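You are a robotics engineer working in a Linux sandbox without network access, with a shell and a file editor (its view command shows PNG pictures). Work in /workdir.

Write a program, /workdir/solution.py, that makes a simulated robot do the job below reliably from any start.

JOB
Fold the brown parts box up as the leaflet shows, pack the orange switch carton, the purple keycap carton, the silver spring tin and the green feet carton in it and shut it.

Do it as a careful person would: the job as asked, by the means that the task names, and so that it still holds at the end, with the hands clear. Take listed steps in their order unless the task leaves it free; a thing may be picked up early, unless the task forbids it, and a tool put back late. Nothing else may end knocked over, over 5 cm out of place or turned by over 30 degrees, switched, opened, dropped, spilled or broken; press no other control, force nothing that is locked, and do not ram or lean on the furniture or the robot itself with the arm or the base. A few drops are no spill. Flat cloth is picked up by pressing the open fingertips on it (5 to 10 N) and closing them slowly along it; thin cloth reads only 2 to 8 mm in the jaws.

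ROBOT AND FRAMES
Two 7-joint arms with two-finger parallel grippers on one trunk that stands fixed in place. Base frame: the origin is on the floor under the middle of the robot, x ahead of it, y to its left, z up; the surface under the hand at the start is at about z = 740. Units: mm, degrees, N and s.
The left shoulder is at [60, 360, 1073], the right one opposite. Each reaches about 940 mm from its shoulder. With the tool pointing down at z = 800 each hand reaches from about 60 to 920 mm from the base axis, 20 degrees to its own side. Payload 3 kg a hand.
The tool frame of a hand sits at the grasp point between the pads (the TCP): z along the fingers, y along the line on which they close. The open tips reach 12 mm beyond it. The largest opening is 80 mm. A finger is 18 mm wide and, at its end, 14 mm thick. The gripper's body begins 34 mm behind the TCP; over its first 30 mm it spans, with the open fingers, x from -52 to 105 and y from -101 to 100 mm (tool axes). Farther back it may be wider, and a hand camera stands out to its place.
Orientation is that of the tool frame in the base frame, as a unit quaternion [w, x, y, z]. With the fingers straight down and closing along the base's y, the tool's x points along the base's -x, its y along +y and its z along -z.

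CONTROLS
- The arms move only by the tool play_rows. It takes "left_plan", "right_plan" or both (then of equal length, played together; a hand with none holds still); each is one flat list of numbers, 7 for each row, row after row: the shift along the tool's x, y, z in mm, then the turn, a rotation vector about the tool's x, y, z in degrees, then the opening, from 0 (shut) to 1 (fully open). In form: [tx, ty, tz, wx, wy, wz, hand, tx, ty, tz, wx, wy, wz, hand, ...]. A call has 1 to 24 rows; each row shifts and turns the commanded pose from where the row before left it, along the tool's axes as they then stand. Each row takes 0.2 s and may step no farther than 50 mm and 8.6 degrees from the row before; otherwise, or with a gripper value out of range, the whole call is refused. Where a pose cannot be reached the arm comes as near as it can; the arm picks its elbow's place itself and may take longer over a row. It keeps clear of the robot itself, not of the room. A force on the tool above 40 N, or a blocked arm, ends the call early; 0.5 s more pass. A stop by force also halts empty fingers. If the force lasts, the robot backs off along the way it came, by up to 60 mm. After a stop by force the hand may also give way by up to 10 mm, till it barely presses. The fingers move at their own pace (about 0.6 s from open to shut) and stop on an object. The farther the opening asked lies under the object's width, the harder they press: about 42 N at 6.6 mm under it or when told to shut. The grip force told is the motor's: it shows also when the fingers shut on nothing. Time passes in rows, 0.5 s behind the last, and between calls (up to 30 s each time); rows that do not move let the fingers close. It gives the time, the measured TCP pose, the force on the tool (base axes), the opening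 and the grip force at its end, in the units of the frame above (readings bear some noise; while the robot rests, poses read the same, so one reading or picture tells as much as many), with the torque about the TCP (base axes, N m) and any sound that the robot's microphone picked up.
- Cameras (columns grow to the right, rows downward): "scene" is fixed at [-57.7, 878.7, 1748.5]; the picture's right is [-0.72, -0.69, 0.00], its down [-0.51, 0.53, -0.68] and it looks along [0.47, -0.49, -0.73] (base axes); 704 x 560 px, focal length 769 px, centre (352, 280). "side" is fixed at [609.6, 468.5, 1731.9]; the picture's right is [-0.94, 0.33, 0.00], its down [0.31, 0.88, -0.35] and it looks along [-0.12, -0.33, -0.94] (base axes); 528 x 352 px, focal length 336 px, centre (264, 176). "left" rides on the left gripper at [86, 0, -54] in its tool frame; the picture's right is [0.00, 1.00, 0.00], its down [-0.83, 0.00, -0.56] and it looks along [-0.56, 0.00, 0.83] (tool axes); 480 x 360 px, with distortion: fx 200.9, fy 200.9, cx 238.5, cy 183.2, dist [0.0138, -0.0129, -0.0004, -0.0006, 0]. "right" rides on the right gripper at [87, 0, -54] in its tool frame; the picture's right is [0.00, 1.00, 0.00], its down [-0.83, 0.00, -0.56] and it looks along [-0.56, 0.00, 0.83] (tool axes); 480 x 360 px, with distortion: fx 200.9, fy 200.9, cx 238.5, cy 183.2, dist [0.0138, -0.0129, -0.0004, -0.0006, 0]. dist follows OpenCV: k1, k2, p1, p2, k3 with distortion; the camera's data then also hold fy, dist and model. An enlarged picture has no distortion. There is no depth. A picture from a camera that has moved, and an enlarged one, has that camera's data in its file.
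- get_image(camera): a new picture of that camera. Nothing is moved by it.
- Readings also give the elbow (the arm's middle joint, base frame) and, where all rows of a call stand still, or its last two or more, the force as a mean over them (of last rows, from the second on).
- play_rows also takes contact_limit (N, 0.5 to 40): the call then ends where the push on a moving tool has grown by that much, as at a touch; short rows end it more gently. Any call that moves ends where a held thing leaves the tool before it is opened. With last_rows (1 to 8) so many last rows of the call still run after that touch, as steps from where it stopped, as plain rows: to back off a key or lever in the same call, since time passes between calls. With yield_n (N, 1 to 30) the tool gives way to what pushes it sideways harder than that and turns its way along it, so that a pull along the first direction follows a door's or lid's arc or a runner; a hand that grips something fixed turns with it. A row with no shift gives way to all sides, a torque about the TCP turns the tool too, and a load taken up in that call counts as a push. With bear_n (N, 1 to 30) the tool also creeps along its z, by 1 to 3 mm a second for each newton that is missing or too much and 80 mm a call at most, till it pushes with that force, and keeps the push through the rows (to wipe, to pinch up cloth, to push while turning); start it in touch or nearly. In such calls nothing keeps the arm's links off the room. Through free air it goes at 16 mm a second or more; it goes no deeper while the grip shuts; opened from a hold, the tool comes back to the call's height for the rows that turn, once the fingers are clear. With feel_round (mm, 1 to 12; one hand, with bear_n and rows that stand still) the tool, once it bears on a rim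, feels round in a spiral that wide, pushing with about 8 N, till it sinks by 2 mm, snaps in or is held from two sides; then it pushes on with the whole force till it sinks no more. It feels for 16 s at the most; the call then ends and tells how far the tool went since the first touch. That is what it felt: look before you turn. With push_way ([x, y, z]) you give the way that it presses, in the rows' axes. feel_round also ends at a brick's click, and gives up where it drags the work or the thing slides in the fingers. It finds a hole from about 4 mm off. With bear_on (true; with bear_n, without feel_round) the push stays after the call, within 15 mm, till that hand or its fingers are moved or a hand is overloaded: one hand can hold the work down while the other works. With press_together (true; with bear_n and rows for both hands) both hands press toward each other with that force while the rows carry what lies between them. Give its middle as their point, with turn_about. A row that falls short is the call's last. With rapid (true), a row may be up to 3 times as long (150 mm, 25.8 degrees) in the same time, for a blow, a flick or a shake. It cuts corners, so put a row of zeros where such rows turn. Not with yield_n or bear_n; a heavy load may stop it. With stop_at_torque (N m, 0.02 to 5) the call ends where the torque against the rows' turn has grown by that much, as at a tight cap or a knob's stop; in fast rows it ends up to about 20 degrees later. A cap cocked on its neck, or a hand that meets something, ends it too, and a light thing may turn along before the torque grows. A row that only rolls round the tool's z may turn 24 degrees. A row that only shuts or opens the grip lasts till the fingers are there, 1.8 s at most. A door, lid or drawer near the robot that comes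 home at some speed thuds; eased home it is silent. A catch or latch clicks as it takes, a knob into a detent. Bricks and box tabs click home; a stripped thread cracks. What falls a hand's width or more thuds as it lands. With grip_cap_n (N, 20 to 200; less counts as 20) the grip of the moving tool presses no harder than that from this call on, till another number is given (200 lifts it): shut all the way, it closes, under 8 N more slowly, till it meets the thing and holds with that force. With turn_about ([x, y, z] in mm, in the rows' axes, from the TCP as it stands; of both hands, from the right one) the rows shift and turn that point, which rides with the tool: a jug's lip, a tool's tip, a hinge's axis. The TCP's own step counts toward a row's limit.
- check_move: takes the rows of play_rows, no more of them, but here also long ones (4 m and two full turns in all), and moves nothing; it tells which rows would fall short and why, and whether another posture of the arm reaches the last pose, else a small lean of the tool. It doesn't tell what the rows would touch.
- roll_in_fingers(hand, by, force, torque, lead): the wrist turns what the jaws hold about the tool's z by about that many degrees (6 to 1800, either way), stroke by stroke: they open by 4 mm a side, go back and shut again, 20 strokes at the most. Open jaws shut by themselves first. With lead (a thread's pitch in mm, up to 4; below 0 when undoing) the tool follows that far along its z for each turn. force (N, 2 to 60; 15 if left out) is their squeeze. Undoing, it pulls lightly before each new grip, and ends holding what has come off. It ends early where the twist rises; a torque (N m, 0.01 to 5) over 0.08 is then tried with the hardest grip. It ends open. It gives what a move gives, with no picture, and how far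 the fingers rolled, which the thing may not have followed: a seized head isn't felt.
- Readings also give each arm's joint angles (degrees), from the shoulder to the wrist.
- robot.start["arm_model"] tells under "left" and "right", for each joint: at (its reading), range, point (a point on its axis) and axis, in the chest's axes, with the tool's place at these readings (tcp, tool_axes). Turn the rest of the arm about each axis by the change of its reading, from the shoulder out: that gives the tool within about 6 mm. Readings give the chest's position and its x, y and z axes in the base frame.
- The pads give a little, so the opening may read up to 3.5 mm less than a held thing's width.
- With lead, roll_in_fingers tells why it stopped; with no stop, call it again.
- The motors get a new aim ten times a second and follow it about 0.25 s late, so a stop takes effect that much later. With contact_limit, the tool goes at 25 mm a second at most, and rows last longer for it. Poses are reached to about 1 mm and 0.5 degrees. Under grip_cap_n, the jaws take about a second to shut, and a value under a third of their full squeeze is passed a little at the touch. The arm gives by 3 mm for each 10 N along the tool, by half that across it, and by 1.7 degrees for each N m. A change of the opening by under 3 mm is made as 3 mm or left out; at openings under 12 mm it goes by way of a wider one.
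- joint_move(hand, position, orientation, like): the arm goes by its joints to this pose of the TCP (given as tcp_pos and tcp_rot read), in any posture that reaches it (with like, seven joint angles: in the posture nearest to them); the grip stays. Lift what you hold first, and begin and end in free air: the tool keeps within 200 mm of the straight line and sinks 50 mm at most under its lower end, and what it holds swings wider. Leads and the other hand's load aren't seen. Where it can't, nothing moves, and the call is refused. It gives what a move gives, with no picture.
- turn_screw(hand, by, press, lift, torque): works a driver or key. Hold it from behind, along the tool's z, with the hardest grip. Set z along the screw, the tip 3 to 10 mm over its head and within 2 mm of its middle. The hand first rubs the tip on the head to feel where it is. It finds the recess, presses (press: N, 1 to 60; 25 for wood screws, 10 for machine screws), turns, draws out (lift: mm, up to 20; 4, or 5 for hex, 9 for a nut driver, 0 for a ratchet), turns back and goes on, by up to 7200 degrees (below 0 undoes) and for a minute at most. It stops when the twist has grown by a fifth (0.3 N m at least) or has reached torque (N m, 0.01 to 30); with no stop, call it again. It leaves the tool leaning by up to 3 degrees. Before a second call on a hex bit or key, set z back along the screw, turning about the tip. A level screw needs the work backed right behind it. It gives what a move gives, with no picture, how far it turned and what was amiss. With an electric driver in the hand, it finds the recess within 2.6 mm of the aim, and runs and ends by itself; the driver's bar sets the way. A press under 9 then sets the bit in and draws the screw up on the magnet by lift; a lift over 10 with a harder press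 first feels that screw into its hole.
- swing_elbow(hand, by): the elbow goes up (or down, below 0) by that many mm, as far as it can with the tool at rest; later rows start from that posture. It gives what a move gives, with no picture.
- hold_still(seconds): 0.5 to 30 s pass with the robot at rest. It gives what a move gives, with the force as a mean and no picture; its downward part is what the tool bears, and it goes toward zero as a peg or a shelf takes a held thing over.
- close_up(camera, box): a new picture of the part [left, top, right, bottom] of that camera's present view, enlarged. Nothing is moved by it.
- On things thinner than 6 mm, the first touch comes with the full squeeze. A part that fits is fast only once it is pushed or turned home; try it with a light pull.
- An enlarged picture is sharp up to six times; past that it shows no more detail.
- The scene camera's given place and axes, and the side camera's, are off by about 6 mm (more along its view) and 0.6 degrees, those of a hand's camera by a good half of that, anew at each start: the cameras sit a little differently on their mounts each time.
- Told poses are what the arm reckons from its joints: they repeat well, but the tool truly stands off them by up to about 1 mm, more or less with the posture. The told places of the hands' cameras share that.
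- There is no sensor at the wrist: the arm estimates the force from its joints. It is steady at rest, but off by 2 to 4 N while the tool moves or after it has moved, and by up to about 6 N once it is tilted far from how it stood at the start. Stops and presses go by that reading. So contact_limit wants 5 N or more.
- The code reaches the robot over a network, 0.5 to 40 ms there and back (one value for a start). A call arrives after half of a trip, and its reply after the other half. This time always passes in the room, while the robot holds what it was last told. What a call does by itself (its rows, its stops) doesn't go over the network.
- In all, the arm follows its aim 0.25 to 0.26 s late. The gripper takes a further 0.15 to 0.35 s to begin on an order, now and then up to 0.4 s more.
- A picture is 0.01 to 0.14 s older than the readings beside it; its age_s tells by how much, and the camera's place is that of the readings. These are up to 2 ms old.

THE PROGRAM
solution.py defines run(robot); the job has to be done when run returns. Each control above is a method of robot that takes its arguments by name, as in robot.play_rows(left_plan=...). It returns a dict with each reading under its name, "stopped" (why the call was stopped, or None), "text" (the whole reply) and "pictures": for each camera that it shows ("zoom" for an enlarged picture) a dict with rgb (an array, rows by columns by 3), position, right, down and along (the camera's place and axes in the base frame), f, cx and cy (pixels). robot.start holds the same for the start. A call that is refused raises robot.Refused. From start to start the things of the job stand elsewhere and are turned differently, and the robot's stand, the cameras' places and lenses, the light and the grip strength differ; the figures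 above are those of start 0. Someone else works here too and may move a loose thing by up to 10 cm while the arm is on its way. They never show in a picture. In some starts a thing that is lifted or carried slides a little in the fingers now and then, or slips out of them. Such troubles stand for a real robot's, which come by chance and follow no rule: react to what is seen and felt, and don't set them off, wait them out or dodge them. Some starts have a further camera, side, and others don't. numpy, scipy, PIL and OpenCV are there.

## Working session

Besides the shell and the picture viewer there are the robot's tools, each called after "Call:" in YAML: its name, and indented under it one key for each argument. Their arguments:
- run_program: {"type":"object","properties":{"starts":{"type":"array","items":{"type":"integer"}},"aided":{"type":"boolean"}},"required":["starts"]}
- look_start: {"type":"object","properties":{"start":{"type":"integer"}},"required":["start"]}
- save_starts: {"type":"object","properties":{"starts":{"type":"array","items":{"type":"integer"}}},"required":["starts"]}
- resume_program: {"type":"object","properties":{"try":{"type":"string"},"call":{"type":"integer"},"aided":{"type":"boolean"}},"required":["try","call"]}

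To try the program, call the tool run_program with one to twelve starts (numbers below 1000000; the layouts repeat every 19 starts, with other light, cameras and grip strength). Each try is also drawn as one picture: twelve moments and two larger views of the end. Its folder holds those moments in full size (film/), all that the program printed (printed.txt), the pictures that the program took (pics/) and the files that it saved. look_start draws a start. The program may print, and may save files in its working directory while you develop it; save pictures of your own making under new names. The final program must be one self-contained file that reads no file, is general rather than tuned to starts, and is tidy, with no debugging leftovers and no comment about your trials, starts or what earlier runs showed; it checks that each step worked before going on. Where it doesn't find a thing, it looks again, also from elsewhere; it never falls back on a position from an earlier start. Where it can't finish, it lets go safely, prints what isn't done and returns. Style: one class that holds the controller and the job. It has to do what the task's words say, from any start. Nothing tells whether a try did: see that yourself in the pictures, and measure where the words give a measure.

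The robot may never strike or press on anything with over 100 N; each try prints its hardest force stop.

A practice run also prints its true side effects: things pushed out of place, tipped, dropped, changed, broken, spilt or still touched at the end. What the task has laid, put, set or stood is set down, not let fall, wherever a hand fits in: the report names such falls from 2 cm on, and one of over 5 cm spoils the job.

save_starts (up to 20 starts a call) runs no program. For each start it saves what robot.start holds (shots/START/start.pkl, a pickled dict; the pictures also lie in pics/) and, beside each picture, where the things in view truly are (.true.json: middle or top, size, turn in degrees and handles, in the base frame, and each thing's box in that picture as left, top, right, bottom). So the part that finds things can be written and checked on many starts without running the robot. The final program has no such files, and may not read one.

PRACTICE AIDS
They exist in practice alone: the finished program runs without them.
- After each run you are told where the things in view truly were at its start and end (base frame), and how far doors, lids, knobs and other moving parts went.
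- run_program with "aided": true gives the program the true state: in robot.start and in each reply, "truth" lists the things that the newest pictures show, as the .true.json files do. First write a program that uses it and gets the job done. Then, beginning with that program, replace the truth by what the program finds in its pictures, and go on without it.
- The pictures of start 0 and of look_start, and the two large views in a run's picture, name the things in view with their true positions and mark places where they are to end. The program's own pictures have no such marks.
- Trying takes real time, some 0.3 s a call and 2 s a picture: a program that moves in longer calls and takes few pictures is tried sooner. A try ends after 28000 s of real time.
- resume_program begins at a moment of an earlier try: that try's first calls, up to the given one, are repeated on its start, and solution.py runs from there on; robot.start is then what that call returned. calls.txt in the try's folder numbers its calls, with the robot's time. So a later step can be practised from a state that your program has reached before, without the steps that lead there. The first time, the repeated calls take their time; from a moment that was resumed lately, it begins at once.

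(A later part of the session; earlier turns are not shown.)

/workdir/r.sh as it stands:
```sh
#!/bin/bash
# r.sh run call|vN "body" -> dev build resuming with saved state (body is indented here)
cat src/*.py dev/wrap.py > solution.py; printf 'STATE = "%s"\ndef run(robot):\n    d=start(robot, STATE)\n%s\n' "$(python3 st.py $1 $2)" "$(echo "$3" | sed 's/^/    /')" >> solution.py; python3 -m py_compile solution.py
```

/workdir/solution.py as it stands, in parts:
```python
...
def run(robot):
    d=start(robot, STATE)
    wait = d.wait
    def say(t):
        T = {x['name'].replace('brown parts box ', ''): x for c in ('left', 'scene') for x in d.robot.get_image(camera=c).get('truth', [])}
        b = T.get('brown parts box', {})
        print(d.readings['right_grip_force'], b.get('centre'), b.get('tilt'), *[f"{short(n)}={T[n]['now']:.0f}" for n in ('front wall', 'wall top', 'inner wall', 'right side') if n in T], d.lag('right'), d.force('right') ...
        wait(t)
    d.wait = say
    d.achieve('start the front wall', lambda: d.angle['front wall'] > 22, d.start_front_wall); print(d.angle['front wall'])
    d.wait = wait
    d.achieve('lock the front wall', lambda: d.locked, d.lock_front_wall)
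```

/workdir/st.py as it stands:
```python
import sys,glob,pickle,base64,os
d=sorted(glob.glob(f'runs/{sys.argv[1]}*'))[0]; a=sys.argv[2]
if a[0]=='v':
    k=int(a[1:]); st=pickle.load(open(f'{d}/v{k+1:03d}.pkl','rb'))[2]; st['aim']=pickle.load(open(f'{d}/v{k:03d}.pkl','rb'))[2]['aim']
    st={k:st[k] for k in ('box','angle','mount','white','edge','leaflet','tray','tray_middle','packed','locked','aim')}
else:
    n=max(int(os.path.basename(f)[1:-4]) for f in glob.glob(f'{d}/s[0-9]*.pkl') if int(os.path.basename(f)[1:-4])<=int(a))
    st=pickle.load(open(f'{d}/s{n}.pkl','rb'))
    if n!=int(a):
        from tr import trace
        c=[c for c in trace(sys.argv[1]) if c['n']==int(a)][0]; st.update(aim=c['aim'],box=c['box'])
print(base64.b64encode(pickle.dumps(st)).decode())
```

```bash
cd /workdir; sed -i 's/^wait = d.wait/wait = Dev.wait/; s/^def say(t):/def say(d, t):/; s/^    wait(t)/    wait(d, t)/; s/^d.wait = say/Dev.wait = say/; s/^d.wait = wait/Dev.wait = wait/' tmp/body.txt; ./r.sh 106_start3018 188 "$(cat tmp/body.txt)"
```

```text
(no output)
```

Call:
resume_program:
  try: "106_start3018"
  call: 188
  aided: true

```text
start 3018: the program ran to its end; ended at 422 s after 54 calls; force stops 0; side effects: none; picture: runs/111_start3018/film.png
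truly, at the start (base frame, mm): brown parts box middle [435.0, 203.0, 741.0], turned -80.0 degrees; orange switch carton middle [447.0, -159.0, 754.0], turned 101.0 degrees; brown parts box inside top [436.0, 204.0, 743.0], turned -80.0 degrees; purple keycap carton middle [508.0, -54.0, 753.0], turned 94.0 degrees; silver spring tin middle [522.0, -153.0, 753.0], turned 98.0 degrees; green feet carton middle [432.0, -60.0, 753.0], turned 104.0 degrees; brown parts box left lid wing middle [584.0, 340.0, 741.0], turned to 0.0 degrees (shut 90.0, open 0.0); brown parts box left back ear middle [499.0, 337.0, 741.0], turned to 0.0 degrees (shut 90.0, open 0.0); brown parts box lid middle [600.0, 231.0, 741.0], turned to -0.0 degrees (shut 90.0, open 0.0); brown parts box back wall middle [520.0, 218.0, 741.0], turned to -0.0 degrees (shut 90.0, open 0.0); brown parts box lid flap middle [675.0, 244.0, 741.0], turned to 0.0 degrees (shut 90.0, open 0.0); brown parts box left side middle [415.0, 323.0, 741.0], turned to 0.0 degrees (shut 90.0, open 0.0); brown parts box right lid wing middle [621.0, 123.0, 741.0], turned to 0.0 degrees (shut 90.0, open 0.0); brown parts box right back ear middle [539.0, 98.0, 741.0], turned to 0.0 degrees (shut 90.0, open 0.0); brown parts box left front ear middle [328.0, 308.0, 741.0], turned to -0.0 degrees (shut 90.0, open 0.0); brown parts box front wall middle [350.0, 189.0, 741.0], turned to -0.0 degrees (shut 90.0, open 0.0)
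truly, at the end (base frame, mm): brown parts box middle [491.0, 203.0, 742.0], turned -90.0 degrees; orange switch carton middle [447.0, -159.0, 754.0], turned 101.0 degrees; brown parts box inside top [492.0, 203.0, 743.0], turned -90.0 degrees; purple keycap carton middle [508.0, -54.0, 753.0], turned 94.0 degrees; silver spring tin middle [522.0, -153.0, 753.0], turned 98.0 degrees; green feet carton middle [432.0, -60.0, 753.0], turned 104.0 degrees; brown parts box right side middle [491.0, 106.0, 766.0], turned to 88.9 degrees (shut 90.0, open 0.0); brown parts box left side middle [490.0, 300.0, 766.0], turned to 88.8 degrees (shut 90.0, open 0.0); brown parts box left back ear middle [551.0, 273.0, 767.0], turned to 85.2 degrees (shut 90.0, open 0.0); brown parts box right back ear middle [552.0, 133.0, 767.0], turned to 85.1 degrees (shut 90.0, open 0.0); brown parts box right front ear middle [433.0, 135.0, 767.0], turned to 89.6 degrees (shut 90.0, open 0.0); brown parts box left front ear middle [432.0, 270.0, 767.0], turned to 89.6 degrees (shut 90.0, open 0.0); blue order tray middle [478.0, -109.0, 746.0], turned 98.0 degrees; brown parts box left lid wing middle [660.0, 313.0, 742.0], turned to 0.7 degrees (shut 90.0, open 0.0); brown parts box right lid wing middle [661.0, 94.0, 742.0], turned to 0.2 degrees (shut 90.0, open 0.0); brown parts box wall top middle [432.0, 202.0, 791.0], turned to 82.5 degrees (shut 90.0, open 0.0)
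truly, parts that move: brown parts box left lid wing turns from 90 (shut) to 0 (open) degrees: 0 at the start, 0 to 0.7 on the way, 0.7 at the end; brown parts box left back ear turns from 90 (shut) to 0 (open) degrees: 0 at the start, 0 to 85.2 on the way, 85.2 at the end; brown parts box lid turns from 90 (shut) to 0 (open) degrees: -0 at the start, -0 to -0 on the way, -0 at the end; brown parts box back wall turns from 90 (shut) to 0 (open) degrees: -0 at the start, -1.2 to 0.8 on the way, 0 at the end; brown parts box lid flap turns from 90 (shut) to 0 (open) degrees: 0 at the start, 0 to 0 on the way, 0 at the end; brown parts box left side turns from 90 (shut) to 0 (open) degrees: 0 at the start, 0 to 90.8 on the way, 88.8 at the end; brown parts box right lid wing turns from 90 (shut) to 0 (open) degrees: 0 at the start, 0 to 0.2 on the way, 0.2 at the end; brown parts box right back ear turns from 90 (shut) to 0 (open) degrees: 0 at the start, 0 to 85.4 on the way, 85.1 at the end
```

```bash
cd /workdir; cut -c1-200 runs/111_start3018/log.txt; python3 tr.py 111_start3018 4 12; ./r.sh 104_start2008 187 "$(cat tmp/body.txt)"
```

```text
#6 21.1 [450.0, 202.0, 791.0] 54 fw=54 wt=0 iw=-0 rs=87 [-0.7  0.5  4.3] [ 2.2  2.6 13.5]
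#16 v4 stfw [490,202,-90]  fw=0/29 ls=77 lfe=84 lbe=85 rs=83 rfe=85 rbe=85
#16 29.032589457355115
#37 HEARD click, click
#52 v8 ltfw [491,203,-90]  fw=28/90 wt=82 iw=-0/99 ls=89
#4 pinch r3 [97 -44 33] lag[-0.8 -0.1 -0.1] w47.8 F[2 1 3]
#5 pinch r1 [97 -44 33] lag[-0.4 -0.2 -0.2] w2.6 F[1 1 4]
#6 start_front_wall r12 [97 -94 30] lag[-0.7 0.5 4.3] w2.6 F[2 3 14]
#7 wait hold_still
#8 start_front_wall r10 [97 -44 33] lag[-0.5 0 0.4] w2.9 F[0 -1 3]
#9 unpinch r1 [97 -44 33] lag[0.1 0.2 -0.1] w39.8 F[2 -0 1]
#10 unpinch r1 [99 -24 68] lag[-0.6 0 -0.6] w39.8 F[-1 -2 -0]
#11 rise r1 [99 -24 78] lag[-0.3 -0.2 -0.9] w39.8 F[2 -1 -2]
#12 look l17 [-187 45 218] lag[0.1 0.8 0.2] w79.8 F[1 2 -1] r17 [187 45 218] lag[-0.1 0.7 -0.5] w79.8 F[-1 0 -0]
```

Call:
resume_program:
  try: "104_start2008"
  call: 187
  aided: true

```text
start 2008: the program ran to its end; ended at 410 s after 52 calls; force stops 0; side effects: none; picture: runs/112_start2008/film.png
truly, at the start (base frame, mm): brown parts box middle [464.0, 283.0, 741.0], turned -43.0 degrees; orange switch carton middle [452.0, -113.0, 754.0], turned -62.0 degrees; brown parts box inside top [465.0, 284.0, 743.0], turned -43.0 degrees; purple keycap carton middle [423.0, -231.0, 753.0], turned -69.0 degrees; silver spring tin middle [381.0, -140.0, 753.0], turned -65.0 degrees; green feet carton middle [494.0, -204.0, 753.0], turned -59.0 degrees; brown parts box right back ear middle [611.0, 264.0, 741.0], turned to 0.0 degrees (shut 90.0, open 0.0); brown parts box right side middle [553.0, 201.0, 741.0], turned to 0.0 degrees (shut 90.0, open 0.0); brown parts box right lid wing middle [660.0, 333.0, 741.0], turned to 0.0 degrees (shut 90.0, open 0.0); blue order tray middle [436.0, -169.0, 746.0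], turned -65.0 degrees; brown parts box back wall middle [523.0, 346.0, 741.0], turned to -0.0 degrees (shut 90.0, open 0.0); brown parts box lid middle [578.0, 406.0, 741.0], turned to -0.0 degrees (shut 90.0, open 0.0); brown parts box right front ear middle [493.0, 137.0, 741.0], turned to -0.0 degrees (shut 90.0, open 0.0); teal t-shirt middle [479.0, -486.0, 786.0], its own corners (two of the hem, then the upper outer ends) [[577.0, -529.0, 742.0], [545.0, -510.0, 741.0], [576.0, -446.0, 770.0], [575.0, -460.0, 744.0]], the middle of its top edge [420.0, -465.0, 819.0], 12% lying open; brown parts box front wall middle [405.0, 220.0, 741.0], turned to -0.0 degrees (shut 90.0, open 0.0); brown parts box lid flap middle [630.0, 462.0, 741.0], turned to 0.0 degrees (shut 90.0, open 0.0)
truly, at the end (base frame, mm): brown parts box middle [491.0, 205.0, 742.0], turned -93.0 degrees; orange switch carton middle [452.0, -113.0, 754.0], turned -62.0 degrees; brown parts box inside top [493.0, 205.0, 743.0], turned -93.0 degrees; purple keycap carton middle [423.0, -231.0, 753.0], turned -69.0 degrees; silver spring tin middle [381.0, -140.0, 753.0], turned -65.0 degrees; green feet carton middle [494.0, -204.0, 753.0], turned -59.0 degrees; brown parts box left side middle [495.0, 302.0, 766.0], turned to 88.7 degrees (shut 90.0, open 0.0); brown parts box right side middle [487.0, 108.0, 766.0], turned to 88.8 degrees (shut 90.0, open 0.0); brown parts box right back ear middle [549.0, 133.0, 767.0], turned to 84.5 degrees (shut 90.0, open 0.0); brown parts box left back ear middle [554.0, 272.0, 767.0], turned to 85.5 degrees (shut 90.0, open 0.0); brown parts box left front ear middle [436.0, 276.0, 767.0], turned to 89.6 degrees (shut 90.0, open 0.0); brown parts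 box right front ear middle [430.0, 140.0, 767.0], turned to 89.6 degrees (shut 90.0, open 0.0); brown parts box right lid wing middle [656.0, 88.0, 742.0], turned to 0.2 degrees (shut 90.0, open 0.0); brown parts box left lid wing middle [666.0, 308.0, 742.0], turned to 0.4 degrees (shut 90.0, open 0.0); brown parts box wall top middle [432.0, 208.0, 791.0], turned to 80.6 degrees (shut 90.0, open 0.0); brown parts box inner wall middle [436.0, 208.0, 768.0], turned to 98.4 degrees (shut 90.0, open 0.0)
truly, parts that move: brown parts box right back ear turns from 90 (shut) to 0 (open) degrees: 0 at the start, -7.2 to 144.6 on the way, 84.5 at the end; brown parts box right side turns from 90 (shut) to 0 (open) degrees: 0 at the start, 0 to 138 on the way, 88.8 at the end; brown parts box right lid wing turns from 90 (shut) to 0 (open) degrees: 0 at the start, 0 to 0.2 on the way, 0.2 at the end; brown parts box back wall turns from 90 (shut) to 0 (open) degrees: -0 at the start, -0.9 to 0.5 on the way, 0 at the end; brown parts box lid turns from 90 (shut) to 0 (open) degrees: -0 at the start, -0 to 0.1 on the way, 0 at the end; brown parts box right front ear turns from 90 (shut) to 0 (open) degrees: -0 at the start, -7.2 to 145.5 on the way, 89.6 at the end; brown parts box front wall turns from 90 (shut) to 0 (open) degrees: -0 at the start, -0 to 91.2 on the way, 89.5 at the end; brown parts box lid flap turns from 90 (shut) to 0 (open) degrees: 0 at the start, 0 to 0 on the way, -0 at the end
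```

```bash
cd /workdir; cut -c1-200 runs/112_start2008/log.txt; python3 tr.py 112_start2008 4 12
```

```text
#6 45.0 [449.0, 206.0, 794.0] 59 fw=59 wt=0 iw=0 rs=87 [-0.8 -0.1  2.7] [0.1 0.1 5.3]
#16 v4 stfw [493,205,-93]  fw=0/32 ls=77 lfe=84 lbe=86 rs=82 rfe=85 rbe=85
#16 32.453178691675284
#37 HEARD click, click
#38   OFF r press_tabs [ 0.7  1.8 15.2] 0.8
#50 v8 ltfw [492,206,-93]  fw=31/90 wt=81 iw=98 ls=89 rs=89
#4 pinch r3 [97 -44 33] lag[-0.2 -0.2 -0.1] w48.0 F[-0 1 2]
#5 pinch r1 [97 -44 33] lag[-0.2 -0.2 -0.1] w2.4 F[-1 1 2]
#6 start_front_wall r12 [97 -94 30] lag[-0.8 -0.1 2.7] w2.4 F[0 0 5]
#7 wait hold_still
#8 start_front_wall r10 [97 -44 33] lag[0.2 -0.2 0.8] w2.4 F[2 1 4]
#9 unpinch r1 [97 -44 33] lag[0.1 -0.1 -0.6] w40.5 F[1 1 2]
#10 unpinch r1 [99 -24 68] lag[0.4 0.2 -0.6] w40.5 F[0 0 2]
#11 rise r1 [99 -24 78] lag[-0.2 0.2 -0.6] w40.5 F[0 0 -0]
#12 look l17 [-187 39 218] lag[-0.2 -0.1 -0.4] w79.5 F[0 0 -1] r17 [187 51 218] lag[-0.5 0.5 -0.6] w80.1 F[-1 1 -0]
```

```bash
cd /workdir; ls; wc -l src/*.py; cat src/a_head.py src/b_motion.py
```

```text
__pycache__
b.sh
dev
dry.py
ed.py
geo.py
l1.sh
l2.sh
lg.sh
m.sh
pics
r.sh
runs
shots
solution.py
solution_102.py
solution_105.py
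src
src_backup_090
src_backup_101
src_backup_105
st.py
st.sh
start0
t.py
tmp
tools_montage.py
topview.py
tr.py
v_tmp.py
vt.py
zm.py
  186 src/a_head.py
  176 src/b_motion.py
  299 src/c_vision.py
  147 src/d_watch.py
  425 src/e_fold.py
  154 src/f_pack.py
   89 src/g_shut.py
 1476 total
"""Fold the brown parts box, pack the four parts in it and shut it.

The hand cameras find the box by fitting a jointed model of the blank to its outline. The same fit
tells after each step how far each panel stands, so a step is repeated until it is seen to be done.

Box frame: origin on the table under the middle of the floor, X along the long wall, Y toward the lid.
A pose is (TCP position, tool axes as columns, opening in mm). Lengths are in mm, angles in degrees.
"""
import itertools
from collections import namedtuple
from contextlib import suppress
from functools import partial

import cv2
import numpy as np
from scipy.ndimage import binary_dilation, binary_opening, distance_transform_edt, gaussian_filter
from scipy.optimize import minimize
from scipy.spatial.transform import Rotation

X, Y, Z = np.eye(3)
HANDS = {'left': 1, 'right': -1}
TABLE = 740.0
CARD = 3.0
OPEN = 80.0
TIP = 12.0  # the fingertips, beyond the TCP
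WRIST = 207.0  # the wrist, behind the TCP
FOREARM = 310.0  # the point behind the TCP that the arm's swing follows


def vec(*values):
    return np.array(values, float)


def other(hand):
    return 'right' if hand == 'left' else 'left'


def circle(angle):
    return vec(np.cos(np.radians(angle)), np.sin(np.radians(angle)))


def heading(azimuth):
    return vec(*circle(azimuth), 0)


def wrap(angle, middle=0):
    return (angle - middle + 180) % 360 + middle - 180


def rot(axis, angle=1.0):
    return cv2.Rodrigues(np.radians(angle) * np.asarray(axis, float))[0]


def rotvec(R):
    return np.degrees(Rotation.from_matrix(R).as_rotvec())


def tool(camera, toward=0, lean=0):
    """Fingers down, the camera at the azimuth `camera`, the body leaning to the azimuth `toward`."""
    return rot(heading(toward + 90), lean) @ rot(Z, camera) @ np.diag([1.0, -1, -1])


def tip(point, R, opening, x=0.0, y=0.0):
    """The pose that puts the spot (x, y) of the fingertips' plane at `point`."""
    return np.asarray(point, float) - R @ vec(x, y, TIP), R, opening


def pad(point, R, opening, finger):
    """The pose that puts the pad's end of the finger at the azimuth `finger` at `point`."""
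    return tip(point, R, opening, y=np.sign(R[:, 1] @ heading(finger)) * opening / 2)


def against(point, normal, R):
    """The pose in which the shut fingertips touch the card at `point` from the side `normal`."""
    corners = np.array([(x, y, 0) for x in (-8.5, 8.5) for y in (-13, 13)]) @ R.T
    return tip(point + normal * (CARD / 2 - 0.4 - (corners @ normal).min()), R, 0)


def shifted(pose, by, opening=None):
    return pose[0] + by, pose[1], pose[2] if opening is None else opening


def row(start, end):
    """The row of a plan that leads from one pose to the next."""
    (p, R, _), (q, S, opening) = start, end
    return [float(v) for v in (*(q - p) @ R, *rotvec(R.T @ S), opening / OPEN)]


def prism(outline, bottom, top):
    return np.array([(x, y, z) for z in (bottom, top) for x, y in outline], float)


def block(xs, ys, zs):
    return np.array(list(itertools.product(xs, ys, zs)), float)


def blank():
    """For each panel: its parent, a point of its crease, the azimuth it points to, its corners."""
    def strip(x0, y0, x1, y1):
        return [(-x0, y0), (x0, y0), (x1, y1), (-x1, y1)]

    panels = {
        'floor': (None, (0, 0), 0, strip(96.5, -61.5, 96.5, 61.5)),
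        'front wall': ('floor', (0, -61.5), 270, strip(96.5, -61.5, 96.5, -110.8)),
        'wall top': ('front wall', (0, -110.8), 270, strip(93, -110.8, 93, -117.5)),
        'inner wall': ('wall top', (0, -117.5), 270, strip(93.3, -117.5, 91, -163)),
        'back wall': ('floor', (0, 61.5), 90, strip(96.5, 61.5, 96.5, 110.5)),
        'lid': ('back wall', (0, 110.5), 90, strip(92, 110.5, 92, 223.5)),
        'lid flap': ('lid', (0, 223.5), 90, strip(87.6, 223.5, 76, 264.2))}
    for side, s in (('left', -1), ('right', 1)):
        half = {
            'side': ('floor', (96.5, 0), 90 - 90 * s, [(96.5, -58), (145.4, -58), (145.4, 58), (96.5, 58)]),
            'tab': ('inner wall', (53, -163), 270, [(36, -163), (70, -163), (69, -165.8), (37, -165.8)]),
            'front ear': (f'{side} side', (121, -58), 270,
                          [(98.5, -58), (143.7, -58), (143.7, -97.5), (133.5, -116.8), (98.5, -116.8)]),
            'back ear': (f'{side} side', (121, 58), 90,
                         [(98.5, 58), (143.7, 58), (143.7, 95), (133.8, 114), (98.5, 114)]),
            'lid wing': ('lid', (92, 167), 90 - 90 * s,
                         [(92, 115.8), (106.5, 123), (119, 137), (133, 161), (133, 201.2), (92, 217.2)])}
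        for name, (parent, (x, y), azimuth, outline) in half.items():
            panels[f'{side} {name}'] = parent, (s * x, y), azimuth, [(s * x, y) for x, y in outline]
    return {name: (parent, vec(*crease, CARD / 2), azimuth, prism(outline, 0, CARD))
            for name, (parent, crease, azimuth, outline) in panels.items()}


def gripper(opening):
    """The blocks that enclose a hand, in its tool frame."""
    fingers = [block((-x, x), (s * opening / 2, s * (opening / 2 + y)), z)
               for s in (-1, 1) for x, y, z in ((9, 14, (-6, TIP)), (11, 26, (-34, -6)))]
    return fingers + [block((-21, 21), (-101, 101), (-112, -34))]


PANELS = blank()
CREASES = [name for name in PANELS if name != 'floor' and 'tab' not in name]
LOCKED = {'front wall': 89.5, 'wall top': 80, 'inner wall': 99, 'left side': 89, 'right side': 89,
          'left front ear': 89.5, 'right front ear': 89.5}

# size: along the tool's x, between the fingers, height; hues: the colour's range; place and turn: in the box
Part = namedtuple('Part', 'size hues place turn')
PARTS = {'orange switch carton': Part((76, 38, 20), (-15, 42), (0, 25), 180),
         'purple keycap carton': Part((40, 62, 19), (248, 300), (0, -21), 270),
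         'silver spring tin': Part((42, 42, 18), None, (63.5, -2), 0),
         'green feet carton': Part((36, 44, 18), (70, 170), (-63, 0), 180)}


def body(name, middle, R):
    """The corners of a part, those of its top last."""
    (length, width, height), hues, *_ = PARTS[name]
    if hues:
        outline = list(itertools.product((-length / 2, length / 2), (-width / 2, width / 2)))
    else:
        outline = [width / 2 * circle(azimuth) for azimuth in range(0, 360, 20)]
    return prism(outline, -height / 2, height / 2) @ R.T + middle


def top_face(name, x, y, yaw, level=TABLE + CARD):
    """The corners of the top of a part that lies flat, which is well lit wherever it lies."""
    return np.split(body(name, vec(x, y, level + PARTS[name].size[2] / 2), rot(Z, yaw)), 2)[1]


class Role(namedtuple('Role', 'name worker camera slant y')):
    """How a side or a wing is raised: by which hand, turned which way, the other hand's slant, and at which Y."""

    @property
    def crease(self):
        return vec(PANELS[self.name][1][0], self.y, 0)

    @property
    def sign(self):
        return np.sign(self.crease[0])

    @property
    def outward(self):
        return PANELS[self.name][2]

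    @property
    def length(self):
        return 49.2 if 'side' in self.name else 40.7


class Setback(Exception):
    """A step did not go as planned and may be tried again."""


class Impasse(Exception):
    """The job cannot be finished."""


class BoxPacker:
    def __init__(self, robot):
        self.robot = robot
        self.readings = dict(robot.start)
        self.aim = {hand: self.measured(hand) for hand in HANDS}
        self.clicks = 0
        self.mount = {hand: np.zeros(6) for hand in HANDS}
        self.white = {}
        self.edge, self.leaflet = 200, 925
        self.tray = self.tray_middle = None
        self.tried = []
        self.untouched = True
        self.box = None
        self.angle = dict.fromkeys(CREASES, 0.0)
        self.locked = ()
        self.packed = set()
        self.seen = {}
        self.missed = []

    # ---------------------------------------------------------------- moving

    def call(self, control, **arguments):
        try:
            reply = getattr(self.robot, control)(**arguments)
        except self.robot.Refused as why:
            raise Setback(f'{control} was refused: {why}') from None
        self.readings.update(reply)
        self.clicks += str(reply.get('heard')).count('click')
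        return reply

    def wait(self, seconds):
        self.call('hold_still', seconds=seconds)

    def measured(self, hand):
        w, *xyz = self.readings[f'{hand}_tcp_rot']
        return (vec(*self.readings[f'{hand}_tcp_pos']), Rotation.from_quat([*xyz, w]).as_matrix(),
                float(np.clip(self.readings[f'{hand}_gripper_width'], 0, OPEN)))

    def width(self, hand):
        return self.measured(hand)[2]

    def lag(self, hand):
        """How far the hand stands off its aim, in box axes: the arm gives to what pushes it."""
        return rot(Z, -self.box[2]) @ (self.measured(hand)[0] - self.aim[hand][0])

    def force(self, hand):
        return rot(Z, -self.box[2]) @ vec(*self.readings[f'{hand}_wrist_force'])

    def resync(self, hand):
        self.aim[hand] = *self.measured(hand)[:2], self.aim[hand][2]

    def at(self, point, box=None):
        x, y, yaw = self.box if box is None else box
        return vec(x, y, TABLE) + np.asarray(point, float) @ rot(Z, yaw).T

    def to_base(self, pose, box=None):
        return self.at(pose[0], box), rot(Z, (self.box if box is None else box)[2]) @ pose[1], pose[2]

    def to_box(self, pose):
        back = rot(Z, -self.box[2])
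        return back @ (pose[0] - self.at((0, 0, 0))), back @ pose[1], pose[2]

    def play(self, ways, step=45.0, may_lose=False, may_touch=False, **options):
        """Take each hand through its base-frame poses, in rows of at most `step`."""
        stations = {}
        for hand, way in ways.items():
            stations[hand] = []
            for (p, R, _), (q, S, opening) in zip([self.aim[hand], *way], way):
                turn = rotvec(R.T @ S)
                n = int(max(np.linalg.norm(q - p) / step, np.linalg.norm(turn) / 8.3, 1e-3) + 0.9999)
                stations[hand] += [(p + (q - p) * k / n, R @ rot(turn, k / n), opening) for k in range(1, n + 1)]
        total = max(map(len, stations.values()))
        done = 0
        while done < total:
            plans = {}
            for hand, way in stations.items():
                plans[f'{hand}_plan'] = plan = []
                for k in range(done, min(done + 24, total)):
                    station = way[min(k, len(way) - 1)]
                    plan += row(self.aim[hand], station)
                    self.aim[hand] = station
            reply = self.call('play_rows', **plans, **options)
            notes = [f'{key} {reply[key]}' for key in reply if 'out of reach' in key or 'leant on' in key]
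            trouble = reply['stopped'] or ', '.join(notes)
            if not trouble:
                done += 24
                continue
            for hand in ways:
                self.resync(hand)
            if may_touch and 'as much as was asked' in trouble:
                return
            if not (may_lose and 'left the tool' in trouble):
                raise Setback(trouble)
            done += next(int(word) for word in trouble.split() if word.isdigit())

    def move(self, hand, poses, step=45.0, **options):
        """Take one hand through box-frame poses."""
        self.play({hand: [self.to_base(pose) for pose in poses]}, step, **options)

    def nudge(self, hand, by=(0, 0, 0), opening=None, step=45.0, **options):
        self.play({hand: [shifted(self.aim[hand], vec(*by), opening)]}, step, **options)

    @staticmethod
    def bearing(hand, point):
        """The distance and the azimuth of a point from the hand's shoulder."""
        x, y = point[0] - 60, point[1] - 360 * HANDS[hand]
        return np.hypot(x, y), np.degrees(np.arctan2(y, x))

    def wrist(self, hand, pose):
        """A base-frame pose as the camera's azimuth, the lean and the wrist's roll from its mid-range."""
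        point, R, _ = pose
        axis = np.cross(-Z, R[:, 2])
        lean = axis / max(np.linalg.norm(axis), 1e-9) * np.degrees(np.arccos(np.clip(-R[2, 2], -1, 1)))
        x, y, _ = rot(-lean) @ R[:, 0]
        middle = self.bearing(hand, point - FOREARM * R[:, 2])[1] + 180 - 45 * HANDS[hand]
        azimuth = wrap(np.degrees(np.arctan2(y, x)), middle)
        return azimuth, lean, azimuth - middle

    def route(self, hand, here, pose, height):
        """Poses that rise to `height` and cross over to above a base-frame pose, rolling the way the wrist can."""
        a, b = (vec(*p[:2], max(p[2], TABLE + height)) for p in (here[0], pose[0]))
        (azimuth0, lean0, _), (azimuth1, lean1, _) = self.wrist(hand, here), self.wrist(hand, pose)
        turn = abs(azimuth1 - azimuth0) + np.linalg.norm(lean1 - lean0)
        rows = int(max(np.linalg.norm(b - a) / 44, turn / 8)) + 1
        way = [(a, here[1], here[2])] if a[2] > here[0][2] + 1 else []
        for t in np.linspace(0, 1, rows + 1)[1:]:
            R = rot(lean0 + (lean1 - lean0) * t) @ tool(azimuth0 + (azimuth1 - azimuth0) * t)
            way.append((a + (b - a) * t, R, pose[2]))
        return way

    def travel(self, goals, height=88):
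        """Take hands that stand in free air over base-frame poses."""
        for hand in goals:
            if np.linalg.norm(self.measured(hand)[0] - self.aim[hand][0]) > 2.5:
                self.resync(hand)
        self.play({hand: self.route(hand, self.aim[hand], pose, height) for hand, pose in goals.items()})

    def can_play(self, moves):
        """Whether the robot could take its hands, one at a time, through these (hand, box-frame pose)."""
        here = dict(self.aim)
        plans = {hand: [] for hand in HANDS}
        for hand, pose in moves:
            way = self.route(hand, here[hand], self.to_base(pose), 0)
            for station in [way[len(way) // 2]] * (len(way) > 8) + way[-1:]:
                plans[hand] += row(here[hand], station)
                plans[other(hand)] += row(here[other(hand)], here[other(hand)])
                here[hand] = station
        reply = self.call('check_move', left_plan=plans['left'], right_plan=plans['right'])
        return not any('fall short' in key for key in reply)

    def hover(self, hand, pose, height=88):
        """Go over a box-frame pose."""
        self.travel({hand: self.to_base(pose)}, height)

    def rise(self, hand, height=88):
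        self.nudge(hand, Z * max(0, TABLE + height - self.aim[hand][0][2]))

    def settle(self, hand, pose):
        """Take the arm by its joints to a base-frame pose in free air, in its plain posture with the elbow up."""
        point, R, _ = pose
        side = HANDS[hand]
        swing = -side * self.bearing(hand, point - FOREARM * R[:, 2])[1]
        roll = side * self.wrist(hand, pose)[2] - 45
        *xyz, w = Rotation.from_matrix(R).as_quat().tolist()
        reply = self.call('joint_move', hand=hand, position=point.tolist(), orientation=[w, *xyz],
                          like=[float(swing), 10, 0, 115, 0, 60, float(roll)])
        self.aim[hand] = point, R, self.aim[hand][2]
        if reply['stopped']:
            self.resync(hand)
            raise Setback(reply['stopped'])

    def settle_arms(self):
        for hand in HANDS:
            self.settle(hand, self.aim[hand])
```

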